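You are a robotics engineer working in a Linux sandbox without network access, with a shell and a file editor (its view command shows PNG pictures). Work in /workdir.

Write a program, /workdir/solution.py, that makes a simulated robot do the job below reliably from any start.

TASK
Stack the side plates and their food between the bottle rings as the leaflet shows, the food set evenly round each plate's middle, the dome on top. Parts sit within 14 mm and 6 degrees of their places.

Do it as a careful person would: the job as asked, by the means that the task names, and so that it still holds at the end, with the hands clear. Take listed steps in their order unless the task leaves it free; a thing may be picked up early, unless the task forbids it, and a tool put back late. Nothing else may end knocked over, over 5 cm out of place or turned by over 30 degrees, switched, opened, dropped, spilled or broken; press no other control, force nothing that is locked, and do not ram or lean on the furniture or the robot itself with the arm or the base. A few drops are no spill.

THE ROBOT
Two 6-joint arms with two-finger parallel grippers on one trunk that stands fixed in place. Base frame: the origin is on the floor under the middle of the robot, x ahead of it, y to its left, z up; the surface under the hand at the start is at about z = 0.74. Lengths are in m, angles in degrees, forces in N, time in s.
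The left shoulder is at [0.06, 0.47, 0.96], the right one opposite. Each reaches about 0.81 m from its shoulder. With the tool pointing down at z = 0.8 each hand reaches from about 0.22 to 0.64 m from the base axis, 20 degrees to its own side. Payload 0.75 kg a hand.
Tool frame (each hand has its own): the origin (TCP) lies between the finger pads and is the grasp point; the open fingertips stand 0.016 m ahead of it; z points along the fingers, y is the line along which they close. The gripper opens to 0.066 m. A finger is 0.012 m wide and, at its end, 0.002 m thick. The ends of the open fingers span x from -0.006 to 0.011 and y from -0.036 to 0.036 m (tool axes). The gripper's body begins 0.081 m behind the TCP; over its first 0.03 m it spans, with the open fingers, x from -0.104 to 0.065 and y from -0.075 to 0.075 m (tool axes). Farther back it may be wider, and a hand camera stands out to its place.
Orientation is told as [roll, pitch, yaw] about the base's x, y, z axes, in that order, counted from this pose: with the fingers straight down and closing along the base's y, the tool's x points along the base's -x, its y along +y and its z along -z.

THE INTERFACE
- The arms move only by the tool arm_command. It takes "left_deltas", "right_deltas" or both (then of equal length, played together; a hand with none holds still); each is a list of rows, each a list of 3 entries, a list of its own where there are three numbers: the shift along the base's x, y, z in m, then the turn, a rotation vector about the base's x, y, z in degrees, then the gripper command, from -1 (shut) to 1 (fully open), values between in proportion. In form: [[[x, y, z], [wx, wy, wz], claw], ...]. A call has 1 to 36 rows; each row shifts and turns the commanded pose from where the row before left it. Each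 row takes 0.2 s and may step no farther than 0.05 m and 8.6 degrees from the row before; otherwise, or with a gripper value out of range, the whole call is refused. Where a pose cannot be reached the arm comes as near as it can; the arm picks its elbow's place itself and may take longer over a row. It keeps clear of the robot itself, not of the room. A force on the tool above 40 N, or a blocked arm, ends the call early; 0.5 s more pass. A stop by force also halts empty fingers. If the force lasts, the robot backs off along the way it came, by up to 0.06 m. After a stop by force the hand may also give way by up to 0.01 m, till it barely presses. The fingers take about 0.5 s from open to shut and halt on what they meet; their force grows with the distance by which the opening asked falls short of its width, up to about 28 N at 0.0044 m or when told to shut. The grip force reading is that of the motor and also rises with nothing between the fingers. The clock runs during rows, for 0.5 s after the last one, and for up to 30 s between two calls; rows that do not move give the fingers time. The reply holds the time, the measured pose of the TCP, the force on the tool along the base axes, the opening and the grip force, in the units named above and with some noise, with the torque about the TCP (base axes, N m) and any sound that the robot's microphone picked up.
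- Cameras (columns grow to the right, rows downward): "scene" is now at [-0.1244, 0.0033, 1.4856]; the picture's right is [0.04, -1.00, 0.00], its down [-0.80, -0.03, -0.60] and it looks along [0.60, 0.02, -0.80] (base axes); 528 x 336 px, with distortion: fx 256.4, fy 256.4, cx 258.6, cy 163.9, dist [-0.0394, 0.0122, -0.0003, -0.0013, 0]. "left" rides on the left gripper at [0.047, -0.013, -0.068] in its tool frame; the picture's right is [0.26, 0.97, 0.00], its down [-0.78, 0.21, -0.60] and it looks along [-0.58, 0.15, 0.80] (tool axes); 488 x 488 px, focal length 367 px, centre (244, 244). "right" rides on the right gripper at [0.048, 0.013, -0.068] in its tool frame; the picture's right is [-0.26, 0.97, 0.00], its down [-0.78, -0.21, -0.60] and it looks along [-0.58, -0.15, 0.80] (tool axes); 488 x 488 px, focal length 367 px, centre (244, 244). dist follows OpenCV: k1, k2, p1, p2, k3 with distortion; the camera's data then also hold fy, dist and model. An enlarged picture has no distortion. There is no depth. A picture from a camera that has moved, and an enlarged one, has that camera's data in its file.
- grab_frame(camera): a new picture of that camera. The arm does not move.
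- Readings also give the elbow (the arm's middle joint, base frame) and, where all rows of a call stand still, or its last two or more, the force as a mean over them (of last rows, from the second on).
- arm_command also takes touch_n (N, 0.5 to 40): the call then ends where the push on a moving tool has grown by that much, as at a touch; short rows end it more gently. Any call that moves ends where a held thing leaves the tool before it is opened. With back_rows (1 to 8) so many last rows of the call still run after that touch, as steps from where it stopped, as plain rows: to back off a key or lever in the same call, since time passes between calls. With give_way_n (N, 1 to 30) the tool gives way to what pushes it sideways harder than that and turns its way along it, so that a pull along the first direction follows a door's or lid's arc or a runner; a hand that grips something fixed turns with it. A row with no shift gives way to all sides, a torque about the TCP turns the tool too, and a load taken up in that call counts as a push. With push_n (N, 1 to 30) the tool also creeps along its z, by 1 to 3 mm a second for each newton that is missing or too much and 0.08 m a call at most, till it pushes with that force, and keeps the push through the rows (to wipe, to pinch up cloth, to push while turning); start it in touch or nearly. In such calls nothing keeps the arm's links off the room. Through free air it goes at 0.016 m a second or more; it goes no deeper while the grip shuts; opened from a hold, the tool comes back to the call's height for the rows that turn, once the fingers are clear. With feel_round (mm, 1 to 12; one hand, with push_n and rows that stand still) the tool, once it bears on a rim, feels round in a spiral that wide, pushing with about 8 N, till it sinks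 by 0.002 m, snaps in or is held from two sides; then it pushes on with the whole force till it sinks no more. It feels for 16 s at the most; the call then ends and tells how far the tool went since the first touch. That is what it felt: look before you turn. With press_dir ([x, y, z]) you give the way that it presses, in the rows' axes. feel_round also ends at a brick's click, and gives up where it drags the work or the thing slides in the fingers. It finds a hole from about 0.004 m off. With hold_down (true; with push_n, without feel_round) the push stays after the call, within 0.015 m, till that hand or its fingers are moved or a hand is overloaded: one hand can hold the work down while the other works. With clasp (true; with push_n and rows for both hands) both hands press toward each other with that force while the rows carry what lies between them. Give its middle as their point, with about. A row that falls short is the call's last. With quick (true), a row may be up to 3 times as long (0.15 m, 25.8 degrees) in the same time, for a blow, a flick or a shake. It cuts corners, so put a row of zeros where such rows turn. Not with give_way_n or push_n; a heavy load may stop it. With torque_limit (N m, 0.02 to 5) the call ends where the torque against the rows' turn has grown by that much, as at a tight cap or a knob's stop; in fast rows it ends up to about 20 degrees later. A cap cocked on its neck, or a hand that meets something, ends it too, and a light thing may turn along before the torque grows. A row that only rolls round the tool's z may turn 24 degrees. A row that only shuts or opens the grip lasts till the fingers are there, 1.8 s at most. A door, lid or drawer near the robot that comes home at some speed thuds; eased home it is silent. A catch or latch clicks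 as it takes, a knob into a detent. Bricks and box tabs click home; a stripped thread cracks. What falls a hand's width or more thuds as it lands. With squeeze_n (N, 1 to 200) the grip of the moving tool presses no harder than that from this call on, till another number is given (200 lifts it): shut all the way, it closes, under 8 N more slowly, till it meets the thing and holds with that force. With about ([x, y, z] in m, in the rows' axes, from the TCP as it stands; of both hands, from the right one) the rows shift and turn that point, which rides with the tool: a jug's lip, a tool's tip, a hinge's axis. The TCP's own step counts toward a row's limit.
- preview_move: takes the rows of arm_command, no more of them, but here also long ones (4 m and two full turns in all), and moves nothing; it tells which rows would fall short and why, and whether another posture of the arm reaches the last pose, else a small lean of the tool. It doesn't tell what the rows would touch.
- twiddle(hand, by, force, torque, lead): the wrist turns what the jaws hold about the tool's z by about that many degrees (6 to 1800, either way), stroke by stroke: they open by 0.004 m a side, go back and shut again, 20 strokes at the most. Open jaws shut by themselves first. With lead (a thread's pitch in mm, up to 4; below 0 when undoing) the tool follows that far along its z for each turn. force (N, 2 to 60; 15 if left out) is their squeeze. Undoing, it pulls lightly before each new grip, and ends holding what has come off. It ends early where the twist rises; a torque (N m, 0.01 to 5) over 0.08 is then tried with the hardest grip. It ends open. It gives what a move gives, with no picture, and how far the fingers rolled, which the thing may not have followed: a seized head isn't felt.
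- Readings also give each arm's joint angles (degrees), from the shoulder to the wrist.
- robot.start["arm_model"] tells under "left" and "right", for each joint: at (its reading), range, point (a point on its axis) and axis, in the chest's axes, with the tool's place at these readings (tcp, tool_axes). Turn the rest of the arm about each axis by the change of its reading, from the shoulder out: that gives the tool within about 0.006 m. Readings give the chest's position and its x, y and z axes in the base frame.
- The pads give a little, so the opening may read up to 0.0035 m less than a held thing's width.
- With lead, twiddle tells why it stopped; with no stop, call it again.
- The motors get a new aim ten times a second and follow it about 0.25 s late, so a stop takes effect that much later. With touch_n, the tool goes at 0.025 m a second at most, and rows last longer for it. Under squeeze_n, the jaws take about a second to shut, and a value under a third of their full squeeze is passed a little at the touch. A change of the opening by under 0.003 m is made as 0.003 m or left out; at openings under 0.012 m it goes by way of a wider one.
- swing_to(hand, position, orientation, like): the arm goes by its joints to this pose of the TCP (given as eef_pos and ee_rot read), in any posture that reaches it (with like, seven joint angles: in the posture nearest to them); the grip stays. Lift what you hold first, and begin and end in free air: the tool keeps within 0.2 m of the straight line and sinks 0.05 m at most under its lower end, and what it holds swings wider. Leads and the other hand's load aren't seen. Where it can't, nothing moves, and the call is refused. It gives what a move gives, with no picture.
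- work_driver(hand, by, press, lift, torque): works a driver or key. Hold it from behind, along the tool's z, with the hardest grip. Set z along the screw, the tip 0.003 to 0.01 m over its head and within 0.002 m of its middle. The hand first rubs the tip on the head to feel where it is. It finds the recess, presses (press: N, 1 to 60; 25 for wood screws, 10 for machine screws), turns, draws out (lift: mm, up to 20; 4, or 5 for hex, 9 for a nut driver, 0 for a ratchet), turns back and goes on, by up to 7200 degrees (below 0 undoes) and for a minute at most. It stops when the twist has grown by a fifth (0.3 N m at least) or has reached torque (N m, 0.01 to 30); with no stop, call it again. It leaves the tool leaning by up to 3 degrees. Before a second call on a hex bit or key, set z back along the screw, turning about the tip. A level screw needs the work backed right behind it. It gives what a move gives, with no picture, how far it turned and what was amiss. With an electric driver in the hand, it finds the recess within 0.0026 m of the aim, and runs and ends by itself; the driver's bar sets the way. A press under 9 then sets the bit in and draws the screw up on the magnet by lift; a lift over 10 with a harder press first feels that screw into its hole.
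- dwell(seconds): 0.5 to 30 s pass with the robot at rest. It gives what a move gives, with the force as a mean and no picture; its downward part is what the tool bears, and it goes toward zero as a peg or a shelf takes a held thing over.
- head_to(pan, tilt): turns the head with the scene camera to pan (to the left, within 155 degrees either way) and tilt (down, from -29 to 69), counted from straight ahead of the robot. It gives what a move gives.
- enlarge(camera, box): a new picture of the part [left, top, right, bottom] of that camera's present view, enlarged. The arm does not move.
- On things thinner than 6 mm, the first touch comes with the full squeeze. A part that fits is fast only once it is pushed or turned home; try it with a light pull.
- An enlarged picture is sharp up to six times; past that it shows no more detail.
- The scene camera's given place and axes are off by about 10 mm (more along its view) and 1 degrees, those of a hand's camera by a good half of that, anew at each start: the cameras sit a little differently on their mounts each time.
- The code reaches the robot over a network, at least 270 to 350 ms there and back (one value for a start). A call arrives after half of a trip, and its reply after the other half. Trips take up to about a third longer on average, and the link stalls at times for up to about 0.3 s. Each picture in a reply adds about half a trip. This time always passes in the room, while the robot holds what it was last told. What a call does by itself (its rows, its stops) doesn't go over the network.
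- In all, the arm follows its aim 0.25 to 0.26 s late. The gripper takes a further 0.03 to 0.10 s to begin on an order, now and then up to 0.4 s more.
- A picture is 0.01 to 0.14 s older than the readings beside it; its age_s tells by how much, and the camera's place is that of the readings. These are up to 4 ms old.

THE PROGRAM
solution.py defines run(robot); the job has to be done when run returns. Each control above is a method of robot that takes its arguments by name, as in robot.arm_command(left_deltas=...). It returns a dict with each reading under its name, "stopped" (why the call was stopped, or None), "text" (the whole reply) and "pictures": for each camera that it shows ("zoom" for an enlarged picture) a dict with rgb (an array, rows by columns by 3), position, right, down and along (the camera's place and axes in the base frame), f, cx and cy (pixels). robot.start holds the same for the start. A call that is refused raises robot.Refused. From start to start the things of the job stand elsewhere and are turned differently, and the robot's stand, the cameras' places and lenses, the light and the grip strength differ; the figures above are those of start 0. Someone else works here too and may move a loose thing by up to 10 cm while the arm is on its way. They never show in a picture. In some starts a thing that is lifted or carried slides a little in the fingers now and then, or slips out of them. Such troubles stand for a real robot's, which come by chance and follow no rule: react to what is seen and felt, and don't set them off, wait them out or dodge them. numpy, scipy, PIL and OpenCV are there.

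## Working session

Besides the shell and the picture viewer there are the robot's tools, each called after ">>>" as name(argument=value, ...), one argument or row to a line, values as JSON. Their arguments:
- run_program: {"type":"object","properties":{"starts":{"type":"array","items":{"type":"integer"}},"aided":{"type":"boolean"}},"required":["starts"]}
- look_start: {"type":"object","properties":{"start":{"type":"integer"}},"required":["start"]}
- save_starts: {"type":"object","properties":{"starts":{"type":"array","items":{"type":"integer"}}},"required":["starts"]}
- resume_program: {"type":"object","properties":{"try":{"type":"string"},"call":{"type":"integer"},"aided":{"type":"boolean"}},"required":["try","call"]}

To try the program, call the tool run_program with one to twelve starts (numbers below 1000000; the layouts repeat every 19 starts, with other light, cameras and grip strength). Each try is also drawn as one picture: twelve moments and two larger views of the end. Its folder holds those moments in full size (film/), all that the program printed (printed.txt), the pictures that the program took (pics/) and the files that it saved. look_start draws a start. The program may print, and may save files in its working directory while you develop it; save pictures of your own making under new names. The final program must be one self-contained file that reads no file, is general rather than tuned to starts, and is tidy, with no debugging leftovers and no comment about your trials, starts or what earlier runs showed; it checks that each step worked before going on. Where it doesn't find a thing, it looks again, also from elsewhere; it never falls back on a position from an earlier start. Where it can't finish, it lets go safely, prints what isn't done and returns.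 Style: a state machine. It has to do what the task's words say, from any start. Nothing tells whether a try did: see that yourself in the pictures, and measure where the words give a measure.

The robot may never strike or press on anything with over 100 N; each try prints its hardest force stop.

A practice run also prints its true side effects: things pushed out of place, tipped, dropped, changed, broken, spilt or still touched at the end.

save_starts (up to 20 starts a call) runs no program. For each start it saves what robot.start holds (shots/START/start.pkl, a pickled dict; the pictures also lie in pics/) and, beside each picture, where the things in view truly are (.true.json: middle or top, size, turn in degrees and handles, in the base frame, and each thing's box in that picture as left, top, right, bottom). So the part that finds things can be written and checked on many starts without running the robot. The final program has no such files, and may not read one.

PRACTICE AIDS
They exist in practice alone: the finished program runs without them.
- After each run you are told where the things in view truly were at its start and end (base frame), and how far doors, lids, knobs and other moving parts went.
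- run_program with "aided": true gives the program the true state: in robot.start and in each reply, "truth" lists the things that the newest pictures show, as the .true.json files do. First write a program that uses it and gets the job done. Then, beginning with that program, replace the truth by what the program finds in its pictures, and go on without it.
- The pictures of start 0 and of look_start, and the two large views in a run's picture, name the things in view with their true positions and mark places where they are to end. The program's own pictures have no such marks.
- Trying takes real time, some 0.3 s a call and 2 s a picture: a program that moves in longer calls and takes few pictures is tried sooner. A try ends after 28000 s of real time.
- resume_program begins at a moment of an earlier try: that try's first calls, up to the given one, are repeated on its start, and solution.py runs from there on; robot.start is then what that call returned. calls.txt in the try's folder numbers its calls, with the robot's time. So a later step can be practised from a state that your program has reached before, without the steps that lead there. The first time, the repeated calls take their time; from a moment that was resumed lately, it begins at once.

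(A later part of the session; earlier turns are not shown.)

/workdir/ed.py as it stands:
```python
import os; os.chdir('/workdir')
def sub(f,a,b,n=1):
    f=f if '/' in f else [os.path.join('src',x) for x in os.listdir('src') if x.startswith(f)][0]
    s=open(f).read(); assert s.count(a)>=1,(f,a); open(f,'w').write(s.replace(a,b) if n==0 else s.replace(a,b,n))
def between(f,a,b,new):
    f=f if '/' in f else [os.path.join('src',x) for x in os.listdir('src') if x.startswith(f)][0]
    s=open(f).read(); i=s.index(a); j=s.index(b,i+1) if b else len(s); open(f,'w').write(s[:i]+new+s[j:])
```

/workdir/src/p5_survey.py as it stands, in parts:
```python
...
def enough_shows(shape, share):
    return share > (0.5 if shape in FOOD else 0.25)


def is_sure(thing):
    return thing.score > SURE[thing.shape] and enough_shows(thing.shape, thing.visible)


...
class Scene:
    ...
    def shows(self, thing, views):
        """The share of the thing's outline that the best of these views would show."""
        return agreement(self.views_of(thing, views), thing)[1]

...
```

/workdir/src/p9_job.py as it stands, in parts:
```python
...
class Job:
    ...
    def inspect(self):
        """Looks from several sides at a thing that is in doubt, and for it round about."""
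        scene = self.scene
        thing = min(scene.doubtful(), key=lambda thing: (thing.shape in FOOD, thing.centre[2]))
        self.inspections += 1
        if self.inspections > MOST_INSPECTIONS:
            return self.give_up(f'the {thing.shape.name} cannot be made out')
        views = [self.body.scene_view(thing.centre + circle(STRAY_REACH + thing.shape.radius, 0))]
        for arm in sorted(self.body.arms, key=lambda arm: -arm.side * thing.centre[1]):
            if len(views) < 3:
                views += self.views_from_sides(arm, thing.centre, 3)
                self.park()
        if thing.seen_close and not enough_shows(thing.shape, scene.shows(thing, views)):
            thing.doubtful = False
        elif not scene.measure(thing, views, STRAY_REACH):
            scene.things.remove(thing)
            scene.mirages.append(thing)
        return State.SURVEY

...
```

```bash
cd /workdir && for s in 98 99 100 102 103 104 105; do echo "== $s"; awk '/INJECTED/{f=1} f' runs/022_start$s/states.txt | grep -v -E "decide +\[|survey +n=14 +\[|recover|navy|pale" | cut -c1-130 | head -${N:-26}; done
```

```text
== 98
carry: INJECTED drop at [ 37. -46.  88.]
 40 c243 survey   n=14 ?dome(-36 -94 -10 y9 t104/16) ?brow(1 -1 -0 y1 t0/0) [1s]
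 42 c250 inspect  dome(-36 -94 -10 y9 t104/16) -> dome(2 -0 1 y-0 t17/16) s0.90  [17s]
 43 c259 survey   n=14 ?brow(1 -1 -0 y1 t0/0) [1s]
 45 c263 inspect  brow(1 -1 -0 y1 t0/0) -> brow(1 -1 -0 y1 t0/0) s0.83 REMOVED [8s]
 46 c273 survey   n=13  [3s]
 48 c277 search   n=14 ?brow(-46 -16 9 y-1 t0/0) [13s]
 49 c293 survey   n=14 ?brow(-46 -16 9 y-1 t0/0) [1s]
 51 c297 inspect  brow(-46 -16 9 y-1 t0/0) -> brow(-46 -16 9 y-1 t0/0) s0.33 REMOVED [7s]
 52 c307 survey   n=13  [2s]
 54 c311 search   n=14 ?brow(-45 -13 13 y17 t90/0) [11s]
 55 c329 survey   n=14 ?brow(-45 -13 13 y17 t90/0) [1s]
 57 c333 inspect  brow(-45 -13 13 y17 t90/0) -> brow(-45 -13 13 y17 t90/0) s0.31 REMOVED [7s]
 58 c343 survey   n=13  [3s]
 60 c347 search   n=14 ?brow(-54 -4 25 y-47 t99/0) [16s]
 61 c365 survey   n=14 ?brow(-54 -4 25 y-47 t99/0) [1s]
 63 c369 inspect  brow(-54 -4 25 y-47 t99/0) -> brow(-54 -4 25 y-47 t99/0) s0.32 REMOVED [7s]
 64 c379 survey   n=13  [3s]
 66 c383 search   n=14 ?brow(-46 -15 12 y0 t5/0) [12s]
 67 c401 survey   n=14 ?brow(-46 -15 12 y0 t5/0) [1s]
 69 c405 inspect  brow(-46 -15 12 y0 t5/0) -> brow(-46 -15 12 y0 t5/0) s0.36 REMOVED [7s]
 70 c414 survey   n=13  [3s]
 72 c418 search   n=13  [0s]
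Not done (not found: brownie). Still to be stacked: dome.
 73 c418 finish   [0s]
moves 5 mishaps 1 calls 419 sim 1183.5 real 1067
== 99
carry: INJECTED drop at [40. 48. 89.]
 16 c123 carry    bott(4 6 -2 y-0 t0/0) open 1.8 F[ 2. -0.  2.] [0s]
 17 c127 set_down bott(3 6 -0 y0 t0/0) open 13.6 goal-err bott(4 6 1 y0 t0/0) F[-1.  1. -5.] [0s]
 18 c133 check    bott(3 4 1 y0 t0/0) open 66.0 s0.91 goal-err bott(4 6 1 y0 t0/0) [0s]
 20 c141 decide   left bottle ring cost 7.8 w2/18 to [53.7 -0.3 77. ] tilt 0>0 [1s]
 21 c141 approach bott(2 3 0 y-0 t0/0) open 66.0 s0.90 [1s]
 22 c149 grip     bott(2 2 0 y-0 t0/0) open 1.8 F[-3.  2.  0.] [0s]
 23 c155 lift     bott(2 3 -0 y-0 t1/1) open 1.8 F[-1.  1. -6.] [0s]
 24 c158 carry    bott(3 2 1 y-0 t0/0) open 1.8 F[-9. 10.  2.] [0s]
 25 c162 set_down bott(3 2 -1 y-0 t0/0) open 13.6 goal-err bott(3 -0 0 y0 t0/0) F[ 14. -14.  -4.] [0s]
 26 c168 check    bott(3 3 0 y0 t0/0) open 65.6 s0.86 goal-err bott(3 -0 0 y0 t0/0) [0s]
 28 c176 decide   right bottle ring cost 2.7 w2/18 to [ 47.6 -45.1  77.6] tilt 0>0 [1s]
 29 c176 approach bott(4 1 -0 y0 t0/0) open 66.0 s0.89 [3s]
 30 c187 grip     bott(4 1 -0 y0 t0/0) open 1.8 F[-16. -10.   2.] [0s]
 31 c191 lift     bott(4 1 0 y0 t1/0) open 1.8 F[ 0.  0. -6.] [0s]
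 32 c194 carry    bott(3 0 -0 y0 t0/0) open 1.8 F[2. 1. 4.] [0s]
 33 c198 set_down bott(3 -1 0 y-0 t0/0) open 13.6 goal-err bott(2 -0 0 y0 t0/0) F[-1.  1. -6.] [0s]
 34 c203 check    bott(2 -0 -0 y-0 t0/0) open 66.0 s0.93 goal-err bott(2 -0 0 y0 t0/0) [0s]
 52 c284 decide   right dome cost 0.2 w41/57 to [ 47.6 -45.   86.4] tilt 0>0 [0s]
 53 c284 approach dome(2 1 0 y-0 t0/0) open 66.0 s0.86 [1s]
 54 c292 grip     dome(2 0 0 y-0 t0/0) open 39.6 F[2. 2. 3.] [0s]
 55 c296 lift     dome(2 1 -0 y0 t0/0) open 39.6 F[-2. -1. -7.] [0s]
 56 c299 carry    dome(-16 23 29 y1 t0/0) open 0.0 F[-3. -1. -5.] [1s]
carry: INJECTED drop at [ 40. -28. 104.]
 58 c306 survey   n=14 ?dome(4 -1 1 y0 t1/0) [1s]
 60 c312 inspect  dome(4 -1 1 y0 t1/0) -> dome(2 1 0 y-0 t0/0) s0.84  [1s]
== 100
carry: INJECTED drop at [39. 25. 88.]
 16 c125 carry    bott(-21 -8 7 y-34 t0/27) open 4.5 F[ 2. -0.  8.] [1s]
 17 c128 set_down bott(-14 2 2 y-28 t0/36) open 7.7 goal-err bott(-16 1 -35 y-28 t0/36) F[ 3. -5.  4.] [0s]
set_down: something is in the way of the left hand
 19 c134 carry    bott(-19 -7 11 y-34 t0/20) open 4.2 F[-3.  0. -5.] [1s]
 20 c139 set_down bott(-16 -4 12 y-32 t0/21) open 6.1 goal-err bott(-19 -4 -23 y-31 t0/21) F[ 4. -4.  6.] [0s]
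set_down: something is in the way of the left hand
 24 c153 inspect  bott(-17 -8 2 y-29 t2/0) -> bott(-4 4 -0 y1 t0/0) s0.94  [1s]
 26 c167 decide   left bottle ring cost 4.8 w2/18 to [48.9 -0.3 77. ] tilt 0>0 [1s]
 27 c167 approach bott(-4 4 0 y1 t0/0) open 65.6 s0.88 [1s]
 28 c175 grip     bott(-5 3 0 y1 t0/0) open 1.9 F[ 0. -1.  4.] [0s]
 29 c180 lift     bott(-5 4 0 y0 t1/0) open 1.9 F[-1.  0. -6.] [0s]
 30 c183 carry    bott(-3 5 3 y1 t0/0) open 1.9 F[ 15. -18.  -3.] [0s]
 31 c188 set_down bott(-3 6 -1 y1 t0/0) open 13.8 goal-err bott(-3 5 0 y1 t0/0) F[ 0. -1. -6.] [0s]
 32 c195 check    bott(-1 4 1 y1 t0/0) open 65.6 s0.89 goal-err bott(-3 5 0 y1 t0/0) [0s]
 34 c203 decide   right bottle ring cost 1.1 w2/18 to [ 44.7 -45.   77.6] tilt 0>0 [1s]
 35 c203 approach bott(-0 4 1 y1 t0/0) open 65.6 s0.93 [1s]
 36 c211 grip     bott(-0 4 1 y1 t0/0) open 1.9 F[-4. -2.  4.] [0s]
 37 c215 lift     bott(-0 4 0 y1 t1/1) open 1.9 F[ 0.  1. -6.] [0s]
 38 c218 carry    bott(5 1 -0 y0 t0/0) open 1.9 F[1. 1. 3.] [0s]
 39 c222 set_down bott(3 1 -1 y0 t0/0) open 13.8 goal-err bott(4 -0 0 y0 t0/0) F[-0. -1. -6.] [0s]
 40 c228 check    bott(5 0 -0 y1 t0/0) open 65.9 s0.94 goal-err bott(4 -0 0 y0 t0/0) [0s]
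 49 c266 survey   n=14 bott(5 0 -0 y1 t0/0) bott(-5 5 -0 y1 t0/0) [1s]
carry: stopped in row 7 (right hand): the held thing left the tool; the commanded pose is now the measured one
 67 c336 survey   n=14 bott(5 0 -0 y1 t0/0) bott(-5 5 -0 y1 t0/0) [1s]
 68 c341 decide   right dome cost 0.2 w41/57 to [ 44.8 -45.   86.4] tilt 0>0 [1s]
== 102
carry: INJECTED drop at [41. -4. 86.]
 18 c144 inspect  bott(-35 -101 59 y12 t87/9) -> bott(-0 6 1 y0 t9/9) s0.91  [13s]
 20 c157 decide   right bottle ring cost 2.9 w2/18 to [ 53.3 -58.5  77.6] tilt 9>0 [0s]
 21 c157 approach bott(-1 7 2 y1 t9/9) open 66.1 s0.94 [1s]
 22 c166 grip     bott(-2 6 1 y1 t9/9) open 1.9 F[-11. -17.   2.] [0s]
 23 c171 lift     bott(-1 7 2 y-0 t8/8) open 1.9 F[ 1.  2. -6.] [0s]
 24 c174 carry    bott(8 4 1 y1 t0/0) open 1.9 F[-3.  1.  3.] [0s]
 25 c179 set_down bott(7 5 1 y0 t0/0) open 13.7 goal-err bott(6 6 0 y0 t0/0) F[ 1. -1. -5.] [0s]
 26 c186 check    bott(7 5 0 y0 t0/0) open 65.7 s0.96 goal-err bott(6 6 0 y0 t0/0) [0s]
 35 c225 survey   n=14 patt(7 7 -0 y0 t0/0) bott(-3 7 -0 y0 t0/0) bott(7 5 0 y0 t0/0) [1s]
 44 c267 decide   right dome cost 0.2 w41/57 to [ 53.7 -58.5  86.4] tilt 0>0 [1s]
 45 c267 approach dome(4 4 0 y1 t0/0) open 66.1 s0.89 [1s]
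 46 c274 grip     dome(4 3 0 y1 t0/0) open 39.5 F[-8. -2.  0.] [0s]
 47 c281 lift     dome(4 3 1 y1 t0/0) open 39.5 F[-0. -1. -6.] [0s]
 48 c284 carry    dome(14 5 32 y-17 t0/0) open 0.0 F[ 1. -0.  1.] [1s]
carry: INJECTED drop at [ 42. -43.  90.]
 52 c300 inspect  dome(11 24 9 y-15 t98/0) -> dome(6 3 0 y1 t0/0) s0.89  [19s]
 65 c359 decide   right dome cost 0.2 w41/57 to [ 53.3 -58.5  86.4] tilt 0>0 [0s]
 66 c359 approach dome(5 4 0 y1 t0/0) open 66.1 s0.88 [1s]
 67 c367 grip     dome(5 4 0 y0 t0/0) open 39.5 F[2. 0. 4.] [0s]
 68 c371 lift     dome(5 4 0 y0 t0/0) open 39.5 F[ 0.  0. -5.] [0s]
 69 c374 carry    dome(7 5 1 y1 t0/0) open 39.5 F[14. -2. -0.] [0s]
 70 c378 set_down dome(6 5 -3 y1 t0/0) open 52.4 goal-err dome(7 6 0 y1 t0/0) F[ 0. -1. -4.] [0s]
 71 c383 check    dome(7 5 1 y1 t0/0) open 65.7 s0.89 goal-err dome(7 6 0 y1 t0/0) [0s]
 72 c386 survey   n=14 bott(-3 7 -0 y0 t0/0) [1s]
The stack is complete.
== 103
carry: INJECTED drop at [ 39. -42.  88.]
 50 c278 survey   n=14 bott(-1 0 -0 y-0 t0/0) ?dome(57 -13 92 y-31 t104/126) [1s]
 52 c284 inspect  dome(57 -13 92 y-31 t104/126) -> dome(-4 -5 0 y0 t126/126) s0.80  [16s]
 53 c294 survey   n=14 bott(-1 0 -0 y-0 t0/0) [1s]
 54 c298 decide   right dome cost 13.9 w41/57 to [ 39.3 -40.3  82. ] tilt 126>38 [9s]
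 55 c298 approach dome(-5 -5 1 y-0 t126/126) open 65.6 s0.82 [1s]
 56 c307 grip     dome(-5 -4 1 y-0 t126/126) open 39.9 F[6. 1. 3.] [0s]
 57 c311 lift     dome(-4 -5 0 y-1 t117/118) open 39.0 F[ 0.  0. -6.] [0s]
 58 c314 carry    dome(-3 -4 1 y1 t38/38) open 38.9 F[2. 0. 4.] [0s]
 59 c319 set_down dome(-44 33 28 y-3 t38/0) open 52.9 goal-err dome(-45 34 28 y-2 t38/0) F[-0.  1. -6.] [0s]
 60 c324 check    dome(-3 -5 -1 y-0 t0/0) open 65.9 s0.90 goal-err dome(-45 34 28 y-2 t38/0) [2s]
 61 c327 survey   n=14 bott(-1 0 -0 y-0 t0/0) [1s]
 62 c332 decide   right dome cost 0.2 w41/57 to [ 42.7 -61.8  86.4] tilt 0>0 [1s]
 63 c332 approach dome(-4 -4 0 y-0 t0/0) open 65.9 s0.89 [1s]
 64 c340 grip     dome(-4 -4 0 y-0 t0/0) open 39.6 F[ 3. -1.  4.] [0s]
 65 c344 lift     dome(-5 -4 0 y-0 t0/0) open 39.6 F[-0.  1. -7.] [0s]
 66 c347 carry    dome(-5 -5 1 y-0 t0/0) open 39.6 F[-0.  1.  2.] [0s]
 67 c350 set_down dome(-4 -5 -0 y-0 t0/0) open 52.6 goal-err dome(-4 -4 0 y0 t0/0) F[ 2. -1. -4.] [0s]
 68 c355 check    dome(-5 -4 1 y-1 t0/0) open 65.6 s0.86 goal-err dome(-4 -4 0 y0 t0/0) [0s]
 69 c358 survey   n=14 bott(-1 0 -0 y-0 t0/0) [1s]
The stack is complete.
 71 c363 finish   [0s]
moves 8 mishaps 2 calls 364 sim 792.9 real 741
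== 104
carry: INJECTED drop at [ 42. -33.  92.]
 48 c268 survey   n=14 ?dome(171 -60 37 y25 t92/162) [1s]
 50 c275 inspect  dome(171 -60 37 y25 t92/162) -> dome(170 -60 38 y24 t92/164) s0.42 REMOVED [50s]
 51 c285 survey   n=13  [2s]
 53 c289 search   n=13  [8s]
 54 c319 survey   n=14 ?dome(43 -31 28 y1 t0/169) [2s]
 56 c323 inspect  dome(43 -31 28 y1 t0/169) -> dome(42 -31 29 y1 t0/170) s0.29 REMOVED [51s]
 57 c333 survey   n=13  [2s]
 59 c337 search   n=13  [8s]
 60 c365 survey   n=14 ?dome(43 -20 30 y2 t0/172) [1s]
 62 c369 inspect  dome(43 -20 30 y2 t0/172) -> dome(43 -20 30 y2 t0/173) s0.26 REMOVED [48s]
 63 c378 survey   n=13  [2s]
 65 c382 search   n=13  [8s]
 66 c411 survey   n=14 ?dome(42 -22 31 y3 t0/175) [2s]
 68 c415 inspect  dome(42 -22 31 y3 t0/175) -> dome(42 -22 31 y3 t0/175) s0.31 REMOVED [44s]
 69 c423 survey   n=13  [2s]
 71 c427 search   n=13  [8s]
 72 c455 survey   n=14 ?dome(41 -24 32 y-0 t0/175) [1s]
 74 c459 inspect  dome(41 -24 32 y-0 t0/175) -> dome(41 -24 33 y-0 t0/174) s0.19 REMOVED [43s]
 75 c469 survey   n=13  [1s]
 77 c473 search   n=13  [0s]
Not done (not found: dome). Still to be stacked: dome.
 78 c473 finish   [0s]
moves 6 mishaps 1 calls 474 sim 1312.8 real 1615
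== 105
carry: INJECTED drop at [39. 38. 90.]
 16 c123 survey   n=14 ?bott(-55 -25 82 y-8 t88/9) ?bott(1 9 -0 y1 t0/0) [1s]
 18 c129 inspect  bott(1 9 -0 y1 t0/0) -> bott(2 0 0 y0 t0/0) s0.94  [1s]
 19 c138 survey   n=14 ?bott(-55 -25 82 y-8 t88/9) [1s]
 21 c142 inspect  bott(-55 -25 82 y-8 t88/9) -> bott(3 1 1 y0 t9/9) s0.91  [13s]
 23 c156 decide   left bottle ring cost 7.6 w2/18 to [53.7 -0.3 77. ] tilt 9>0 [1s]
 24 c156 approach bott(3 1 2 y0 t9/9) open 66.0 s0.90 [1s]
 25 c164 grip     bott(2 -1 1 y0 t9/9) open 1.8 F[-0. -0.  3.] [0s]
 26 c169 lift     bott(2 0 1 y-0 t9/9) open 1.8 F[ 1. -1. -6.] [0s]
 27 c172 carry    bott(1 -1 1 y0 t0/0) open 1.8 F[ 10. -12.  -5.] [0s]
 28 c176 set_down bott(-1 -1 -0 y-0 t0/0) open 13.8 goal-err bott(0 -2 0 y0 t0/0) F[ 13. -13.  -4.] [0s]
 29 c184 check    bott(1 -1 1 y-0 t0/0) open 66.0 s0.90 goal-err bott(0 -2 0 y0 t0/0) [0s]
 31 c193 decide   right bottle ring cost 2.8 w2/18 to [ 44.7 -45.8  77.6] tilt 0>0 [1s]
 32 c193 approach bott(2 -3 0 y-0 t0/0) open 66.0 s0.85 [1s]
 33 c202 grip     bott(3 -4 -1 y-0 t0/0) open 1.8 F[-6. -5.  3.] [0s]
 34 c208 lift     bott(3 -2 -1 y0 t0/0) open 1.8 F[ 5.  5. -4.] [0s]
 35 c211 carry    bott(-1 -4 1 y-0 t0/1) open 1.8 F[-3. -2.  3.] [0s]
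 36 c216 set_down bott(-2 -4 -1 y-0 t0/0) open 13.8 goal-err bott(-1 -4 0 y0 t0/0) F[-0. -1. -7.] [0s]
 37 c221 check    bott(-2 -4 1 y0 t0/0) open 65.8 s0.95 goal-err bott(-1 -4 0 y0 t0/0) [0s]
 55 c304 decide   right dome cost 0.2 w41/57 to [ 44.9 -45.7  86.4] tilt 0>0 [1s]
 56 c304 approach dome(-0 -3 0 y-1 t0/0) open 65.6 s0.86 [1s]
 57 c312 grip     dome(-1 -3 0 y0 t0/0) open 39.6 F[-6. -4.  0.] [0s]
 58 c319 lift     dome(-1 -3 0 y-0 t0/0) open 39.6 F[ 0.  2. -6.] [0s]
 59 c322 carry    dome(-18 25 29 y2 t0/0) open 0.0 F[-0. -0. -4.] [2s]
carry: INJECTED drop at [ 41. -29. 104.]
 61 c329 survey   n=14 ?dome(-1 -2 1 y-0 t0/0) [1s]
```

```bash
cd /workdir && cat > /tmp/e.py <<'E'
import sys; sys.path.insert(0,'/workdir')
from ed import *
sub('p9',"""        if thing.seen_close and not enough_shows(thing.shape, scene.shows(thing, views)):
            thing.doubtful = False
""","""        if is_sure(thing) and not enough_shows(thing.shape, scene.shows(thing, views)):
            thing.doubtful, thing.seen_close = False, True
""")
E
python3 /tmp/e.py; for s in 90 91; do echo "== $s"; awk '/INJECTED/{f=1} f' runs/021_start$s/states.txt | grep -E "decide +(left|right)|^[a-z]|inspect" | cut -c1-120 | sed 's/  */ /g' | head -62; done
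```

```text
== 90
carry: INJECTED drop at [47. 26. 89.]
 82 c417 inspect bott(6 -14 0 y-0 t0/0) -> bott(5 -1 1 y0 t0/0) s0.97 [1s]
 85 c431 inspect pale(-4 20 26 y0 t1/29) -> pale(4 -0 0 y0 t28/29) s0.94 [3s]
 87 c444 decide left pale blue plate cost 1.3 w4/20 to [53.2 40.5 81.6] tilt 28>0 [0s]
 95 c481 decide left brownie cost 4.4 w45/61 to [55.5 40.6 82.5] tilt 0>0 [5s]
103 c517 decide right brownie cost 4.5 w34/50 to [33.7 6.9 75.3] tilt 0>0 [2s]
111 c550 decide left brownie cost 0.3 w45/61 to [50.9 40.6 82.5] tilt 0>0 [0s]
119 c583 decide left bottle ring cost 0.3 w2/18 to [53.2 40.6 84.2] tilt 0>0 [0s]
carry: INJECTED drop at [40. 34. 93.]
127 c610 inspect bott(13 1 50 y3 t0/45) -> bott(5 1 1 y-1 t45/45) s0.89 [17s]
129 c624 decide left bottle ring cost 2.5 w2/18 to [53.2 40.6 84.2] tilt 45>0 [0s]
137 c662 decide left bottle ring cost 0.3 w2/18 to [40.9 18.9 77. ] tilt 0>0 [1s]
145 c698 decide left brownie cost 0.3 w45/61 to [50.9 40.6 82.5] tilt 8>0 [0s]
153 c737 decide left bottle ring cost 0.3 w2/18 to [53.2 40.6 84.2] tilt 0>0 [0s]
161 c770 decide right patterned plate cost 6.3 w4/20 to [49.7 6.9 75. ] tilt 0>0 [1s]
169 c812 decide left patterned plate cost 1.7 w4/20 to [53.2 40.5 88.2] tilt 0>0 [0s]
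lift: stopped in row 7 (left hand): the held thing left the tool; the commanded pose is now the measured one
176 c834 inspect patt(-1 -3 1 y0 t1/0) -> patt(4 -2 0 y0 t0/0) s0.89 [1s]
178 c848 decide left patterned plate cost 1.8 w4/20 to [53.2 40.5 88.2] tilt 0>0 [0s]
carry: INJECTED drop at [46. 24. 96.]
186 c878 inspect pale(5 -12 1 y0 t0/0) -> pale(5 -1 1 y0 t0/0) s0.90 [1s]
189 c891 inspect bott(7 -24 2 y-2 t0/0) -> bott(5 -1 1 y-0 t0/0) s0.96 [1s]
192 c905 inspect patt(-9 55 127 y0 t2/7) -> patt(4 -1 -0 y0 t7/7) s0.84 [4s]
194 c917 decide left patterned plate cost 1.7 w4/20 to [53.2 40.5 88.2] tilt 7>0 [0s]
203 c952 inspect pale(6 -18 1 y0 t0/0) -> pale(4 -1 1 y0 t0/0) s0.86 [1s]
206 c966 inspect bott(7 -17 1 y-0 t0/0) -> bott(7 -17 1 y-0 t0/0) s0.96 [1s]
208 c980 decide left patterned plate cost 1.7 w4/20 to [42.5 19.7 75. ] tilt 0>0 [1s]
216 c1019 decide left bottle ring cost 0.7 w2/18 to [60.9 19.7 77. ] tilt 0>0 [0s]
220 c1035 inspect brow(7 -31 1 y1 t0/0) -> brow(5 -0 1 y0 t0/0) s0.77 [7s]
222 c1049 decide left bottle ring cost 0.7 w2/18 to [60.9 19.7 77. ] tilt 0>0 [0s]
231 c1091 inspect brow(8 -32 2 y-0 t0/0) -> brow(6 0 1 y-1 t0/0) s0.75 [6s]
233 c1105 decide left brownie cost 0.3 w45/61 to [30.5 14.1 75.3] tilt 0>0 [2s]
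241 c1140 decide left brownie cost 0.3 w45/61 to [33.7 9.3 75.3] tilt 0>0 [2s]
249 c1184 decide left pale blue plate cost 1.6 w4/20 to [53.2 40.5 81.6] tilt 0>0 [0s]
257 c1219 decide left brownie cost 0.4 w45/61 to [55.7 40.5 82.5] tilt 0>0 [17s]
265 c1256 decide left brownie cost 8.4 w45/61 to [38.5 6.9 75.9] tilt 90>27 [17s]
approach: the brownie is not where it was seen
270 c1267 inspect brow(1 -1 4 y-0 t90/0) -> brow(5 -1 -0 y1 t0/0) s0.66 [6s]
272 c1280 decide left brownie cost 0.3 w45/61 to [51.1 40.5 82.5] tilt 0>0 [0s]
approach: there is no sure grasp on the brownie
276 c1304 decide left brownie cost 1.9 w45/61 to [51.1 40.5 82.5] tilt 11>0 [1s]
approach: the brownie is not where it was seen
281 c1318 inspect brow(5 -2 -0 y-0 t0/0) -> brow(5 -1 -0 y-1 t0/0) s0.66 [7s]
283 c1331 decide left brownie cost 1.0 w45/61 to [51.1 40.5 82.5] tilt 0>0 [0s]
291 c1367 decide left bottle ring cost 0.6 w2/18 to [53.4 40.5 84.2] tilt 0>0 [0s]
299 c1402 decide left patterned plate cost 1.7 w4/20 to [53.2 40.5 88.2] tilt 0>0 [0s]
307 c1435 decide right pepper cost 4.6 w27/43 to [30.5 7.7 75.1] tilt 0>0 [6s]
315 c1471 decide left pepper cost 0.4 w27/43 to [55.4 40.9 88.9] tilt 0>0 [3s]
323 c1509 decide right pepper cost 6.1 w27/43 to [30.5 7.7 75.1] tilt 15>0 [3s]
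331 c1546 decide left pepper cost 0.3 w27/43 to [51.2 40.9 88.9] tilt 0>0 [0s]
339 c1582 decide right dome cost 5.5 w41/57 to [34.5 11.7 79.2] tilt 0>0 [2s]
347 c1626 decide left dome cost 0.3 w41/57 to [53.3 40.9 93. ] tilt 0>0 [0s]
carry: INJECTED drop at [ 50. 30. 105.]
355 c1654 inspect dome(123 186 158 y8 t0/126) -> dome(123 186 158 y8 t0/126) s0.51 REMOVED [37s]
358 c1666 inspect dome(28 32 5 y31 t0/126) -> dome(-69 38 61 y-0 t54/126) s0.75 [37s]
360 c1679 decide left dome cost 2.8 w41/57 to [53.3 40.9 93. ] tilt 54>0 [0s]
approach: the dome is not where it was seen
365 c1695 inspect dome(-20 -6 32 y21 t39/126) -> dome(-69 38 61 y-0 t54/126) s0.73 [38s]
367 c1708 decide left dome cost 2.8 w41/57 to [53.3 40.9 93. ] tilt 54>0 [1s]
approach: the dome is not where it was seen
372 c1727 inspect dome(-18 -9 37 y19 t38/126) -> dome(-69 38 61 y-0 t54/126) s0.73 [38s]
374 c1740 decide left dome cost 2.8 w41/57 to [53.3 40.9 93. ] tilt 54>0 [0s]
== 91
carry: INJECTED drop at [ 50. -34. 89.]
 66 c353 inspect bott(6 14 -3 y11 t0/3) -> bott(4 -0 1 y-0 t4/3) s0.95 [48s]
 69 c367 inspect pale(-25 -19 50 y0 t2/0) -> pale(4 -0 -0 y0 t1/0) s0.93 [1s]
 71 c379 decide right bottle ring cost 0.4 w2/18 to [ 55.3 -14.7 77. ] tilt 4>0 [0s]
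 79 c413 decide right pale blue plate cost 2.1 w4/20 to [ 76.1 -48.3 75. ] tilt 1>0 [0s]
 87 c456 decide right bottle ring cost 0.4 w2/18 to [ 52.1 -50.6 77.6] tilt 0>0 [1s]
 95 c490 decide right pale blue plate cost 3.1 w4/20 to [ 52.1 -50.6 81.6] tilt 0>0 [0s]
103 c529 decide right brownie cost 0.4 w45/61 to [ 54.4 -50.5 82.5] tilt 0>0 [0s]
111 c567 decide right brownie cost 0.7 w45/61 to [ 49.8 -50.5 82.5] tilt 0>0 [0s]
119 c604 decide left bottle ring cost 7.6 w2/18 to [39.3 14.9 77. ] tilt 0>0 [0s]
127 c640 decide right bottle ring cost 4.6 w2/18 to [ 52.1 -50.5 84.2] tilt 0>0 [0s]
135 c678 decide right patterned plate cost 1.9 w4/20 to [ 52.1 -50.6 88.2] tilt 0>0 [0s]
carry: INJECTED drop at [ 58. -33. 96.]
143 c708 inspect pale(11 4 0 y0 t0/0) -> pale(4 0 1 y0 t0/0) s0.93 [1s]
146 c722 inspect bott(7 4 68 y1 t0/0) -> bott(4 -2 0 y-0 t0/180) s0.95 [51s]
149 c735 inspect patt(-29 -30 126 y0 t2/7) -> patt(5 0 1 y0 t7/7) s0.80 [3s]
152 c747 inspect brow(11 4 0 y0 t0/0) -> brow(5 -0 1 y-1 t0/0) s0.81 [8s]
155 c761 inspect brow(10 5 1 y2 t0/0) -> brow(4 -0 1 y1 t0/0) s0.89 [1s]
157 c774 decide right bottle ring cost 0.3 w2/18 to [ 51.4 -50.9 84.2] tilt 0>0 [0s]
carry: INJECTED drop at [ 43. -47. 94.]
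165 c803 inspect bott(81 -35 64 y7 t1/90) -> bott(4 -1 0 y-40 t90/90) s0.77 [44s]
167 c817 decide right brownie cost 0.4 w45/61 to [ 52.9 -25.9 75.3] tilt 0>0 [3s]
175 c849 decide right brownie cost 0.5 w45/61 to [ 50.5 -19.5 75.3] tilt 0>0 [2s]
183 c883 decide right pale blue plate cost 1.9 w4/20 to [ 60.9 -10.7 75. ] tilt 0>0 [1s]
192 c921 inspect bott(1 2 1 y-5 t0/0) -> bott(5 -1 1 y-0 t0/0) s0.93 [1s]
194 c934 decide right bottle ring cost 10.9 w2/18 to [39.3 14.9 77. ] tilt 90>0 [0s]
202 c972 decide right pale blue plate cost 1.9 w4/20 to [ 52.1 -50.6 81.6] tilt 0>0 [0s]
210 c1007 decide right brownie cost 0.4 w45/61 to [ 54.6 -50.6 82.5] tilt 0>0 [0s]
218 c1042 decide right brownie cost 0.4 w45/61 to [ 50. -50.6 82.5] tilt 0>0 [0s]
226 c1079 decide right bottle ring cost 5.0 w2/18 to [ 52.3 -50.6 84.2] tilt 0>0 [0s]
234 c1116 decide right patterned plate cost 2.1 w4/20 to [ 52.1 -50.6 88.2] tilt 7>0 [0s]
approach: there is no sure grasp on the patterned plate
238 c1138 decide right patterned plate cost 2.0 w4/20 to [ 52.1 -50.6 88.2] tilt 7>0 [0s]
247 c1181 inspect pale(14 21 0 y0 t0/0) -> pale(4 1 0 y0 t0/0) s0.84 [1s]
250 c1195 inspect bott(8 9 1 y3 t0/0) -> bott(4 -1 0 y0 t0/0) s0.93 [48s]
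252 c1209 decide right patterned plate cost 1.7 w4/20 to [ 56.9 -21.9 75. ] tilt 0>0 [1s]
261 c1245 inspect bott(8 26 1 y0 t0/0) -> bott(4 -1 1 y0 t0/0) s0.88 [43s]
263 c1259 decide right bottle ring cost 1.1 w2/18 to [ 68.9 -36.3 77. ] tilt 0>0 [0s]
272 c1297 inspect brow(15 24 1 y3 t0/0) -> brow(4 0 0 y0 t0/0) s0.87 [6s]
275 c1310 inspect brow(15 20 1 y3 t0/0) -> brow(4 -0 1 y1 t0/0) s0.80 [7s]
277 c1324 decide right brownie cost 0.7 w45/61 to [ 56.9 -34.7 75.3] tilt 0>0 [3s]
285 c1360 decide right brownie cost 0.4 w45/61 to [ 36.9 -42.7 75.3] tilt 0>0 [2s]
293 c1399 decide right pale blue plate cost 1.6 w4/20 to [ 52.1 -50.6 81.6] tilt 0>0 [0s]
301 c1433 decide right brownie cost 0.4 w45/61 to [ 54.4 -50.8 82.5] tilt 0>0 [0s]
309 c1469 decide right brownie cost 1.3 w45/61 to [ 49.8 -50.8 82.5] tilt 0>0 [0s]
317 c1508 decide right bottle ring cost 1.1 w2/18 to [ 52.1 -50.8 84.2] tilt 0>0 [0s]
325 c1545 decide right patterned plate cost 1.8 w4/20 to [ 52.1 -50.6 88.2] tilt 0>0 [0s]
approach: there is no sure grasp on the patterned plate
329 c1566 decide right patterned plate cost 1.9 w4/20 to [ 52.1 -50.6 88.2] tilt 0>0 [0s]
337 c1606 decide right pepper cost 3.5 w27/37 to [ 54.4 -50.5 88.9] tilt 0>0 [1s]
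345 c1641 decide right pepper cost 5.6 w27/43 to [ 50.2 -50.5 88.9] tilt 0>0 [0s]
353 c1683 decide right dome cost 0.3 w41/57 to [ 52.3 -50.5 93. ] tilt 0>0 [0s]
moves 41 mishaps 5 calls 1717 sim 3276.2 real 3701
```

```bash
cd /workdir; ls; wc -l src/*.py; cat build.sh
```

```text
a0.txt
a1.txt
build.sh
calfit.py
calreg.py
cases.pkl
e1.py
e2.py
e3.py
e4.py
e5.py
e6.py
e7.py
e8.py
ed.py
exp_trunk.py
explib.py
fing.py
grip.py
kin0.py
leaf.py
lib.py
mk.sh
mkcases.py
mont.py
montage.py
ov.py
pics
pr.sh
rp.py
runs
servo.py
shots
solution.py
src
src_014
src_016
src_020
start0
sv.py
t_a.py
t_ac.py
t_ac2.py
t_all.py
t_ap.py
t_ap2.py
t_b.py
t_br.py
t_c5.py
t_c6.py
t_c7.py
t_cal.py
t_cal4.py
t_ck.py
t_ck2.py
t_ck3.py
t_col.py
t_cp.py
t_cp2.py
t_d.py
t_dh.py
t_fl.py
t_h2.py
t_hold.py
t_in.py
t_in2.py
t_iv.py
t_m.py
t_mk.py
t_ph.py
t_ph2.py
t_plan.py
t_plan2.py
t_q.py
t_right.py
t_s2.py
t_shape0.py
t_shape1.py
t_shape2.py
t_shape3.py
t_slide.py
t_st.py
t_st2.py
t_surv.py
t_sv.py
t_tr.py
t_trunk.py
t_trunk2.py
t_tv.py
t_ws.py
t_x.py
t_z.py
trk.py
tv
v
   115 src/dev.py
   134 src/p1_geometry.py
   154 src/p2_robot.py
   160 src/p3_shapes.py
   301 src/p4_vision.py
   484 src/p5_survey.py
   260 src/p6_body.py
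   126 src/p7_calibration.py
   318 src/p8_planner.py
   482 src/p9_job.py
  2534 total
#!/bin/bash
cd /workdir; cat src/p*.py > solution.py; [ -n "$1" ] && { cat src/dev.py; echo "$2"; } >> solution.py; python3 -c "compile(open('solution.py').read(),'s','exec')"; wc -l solution.py
```

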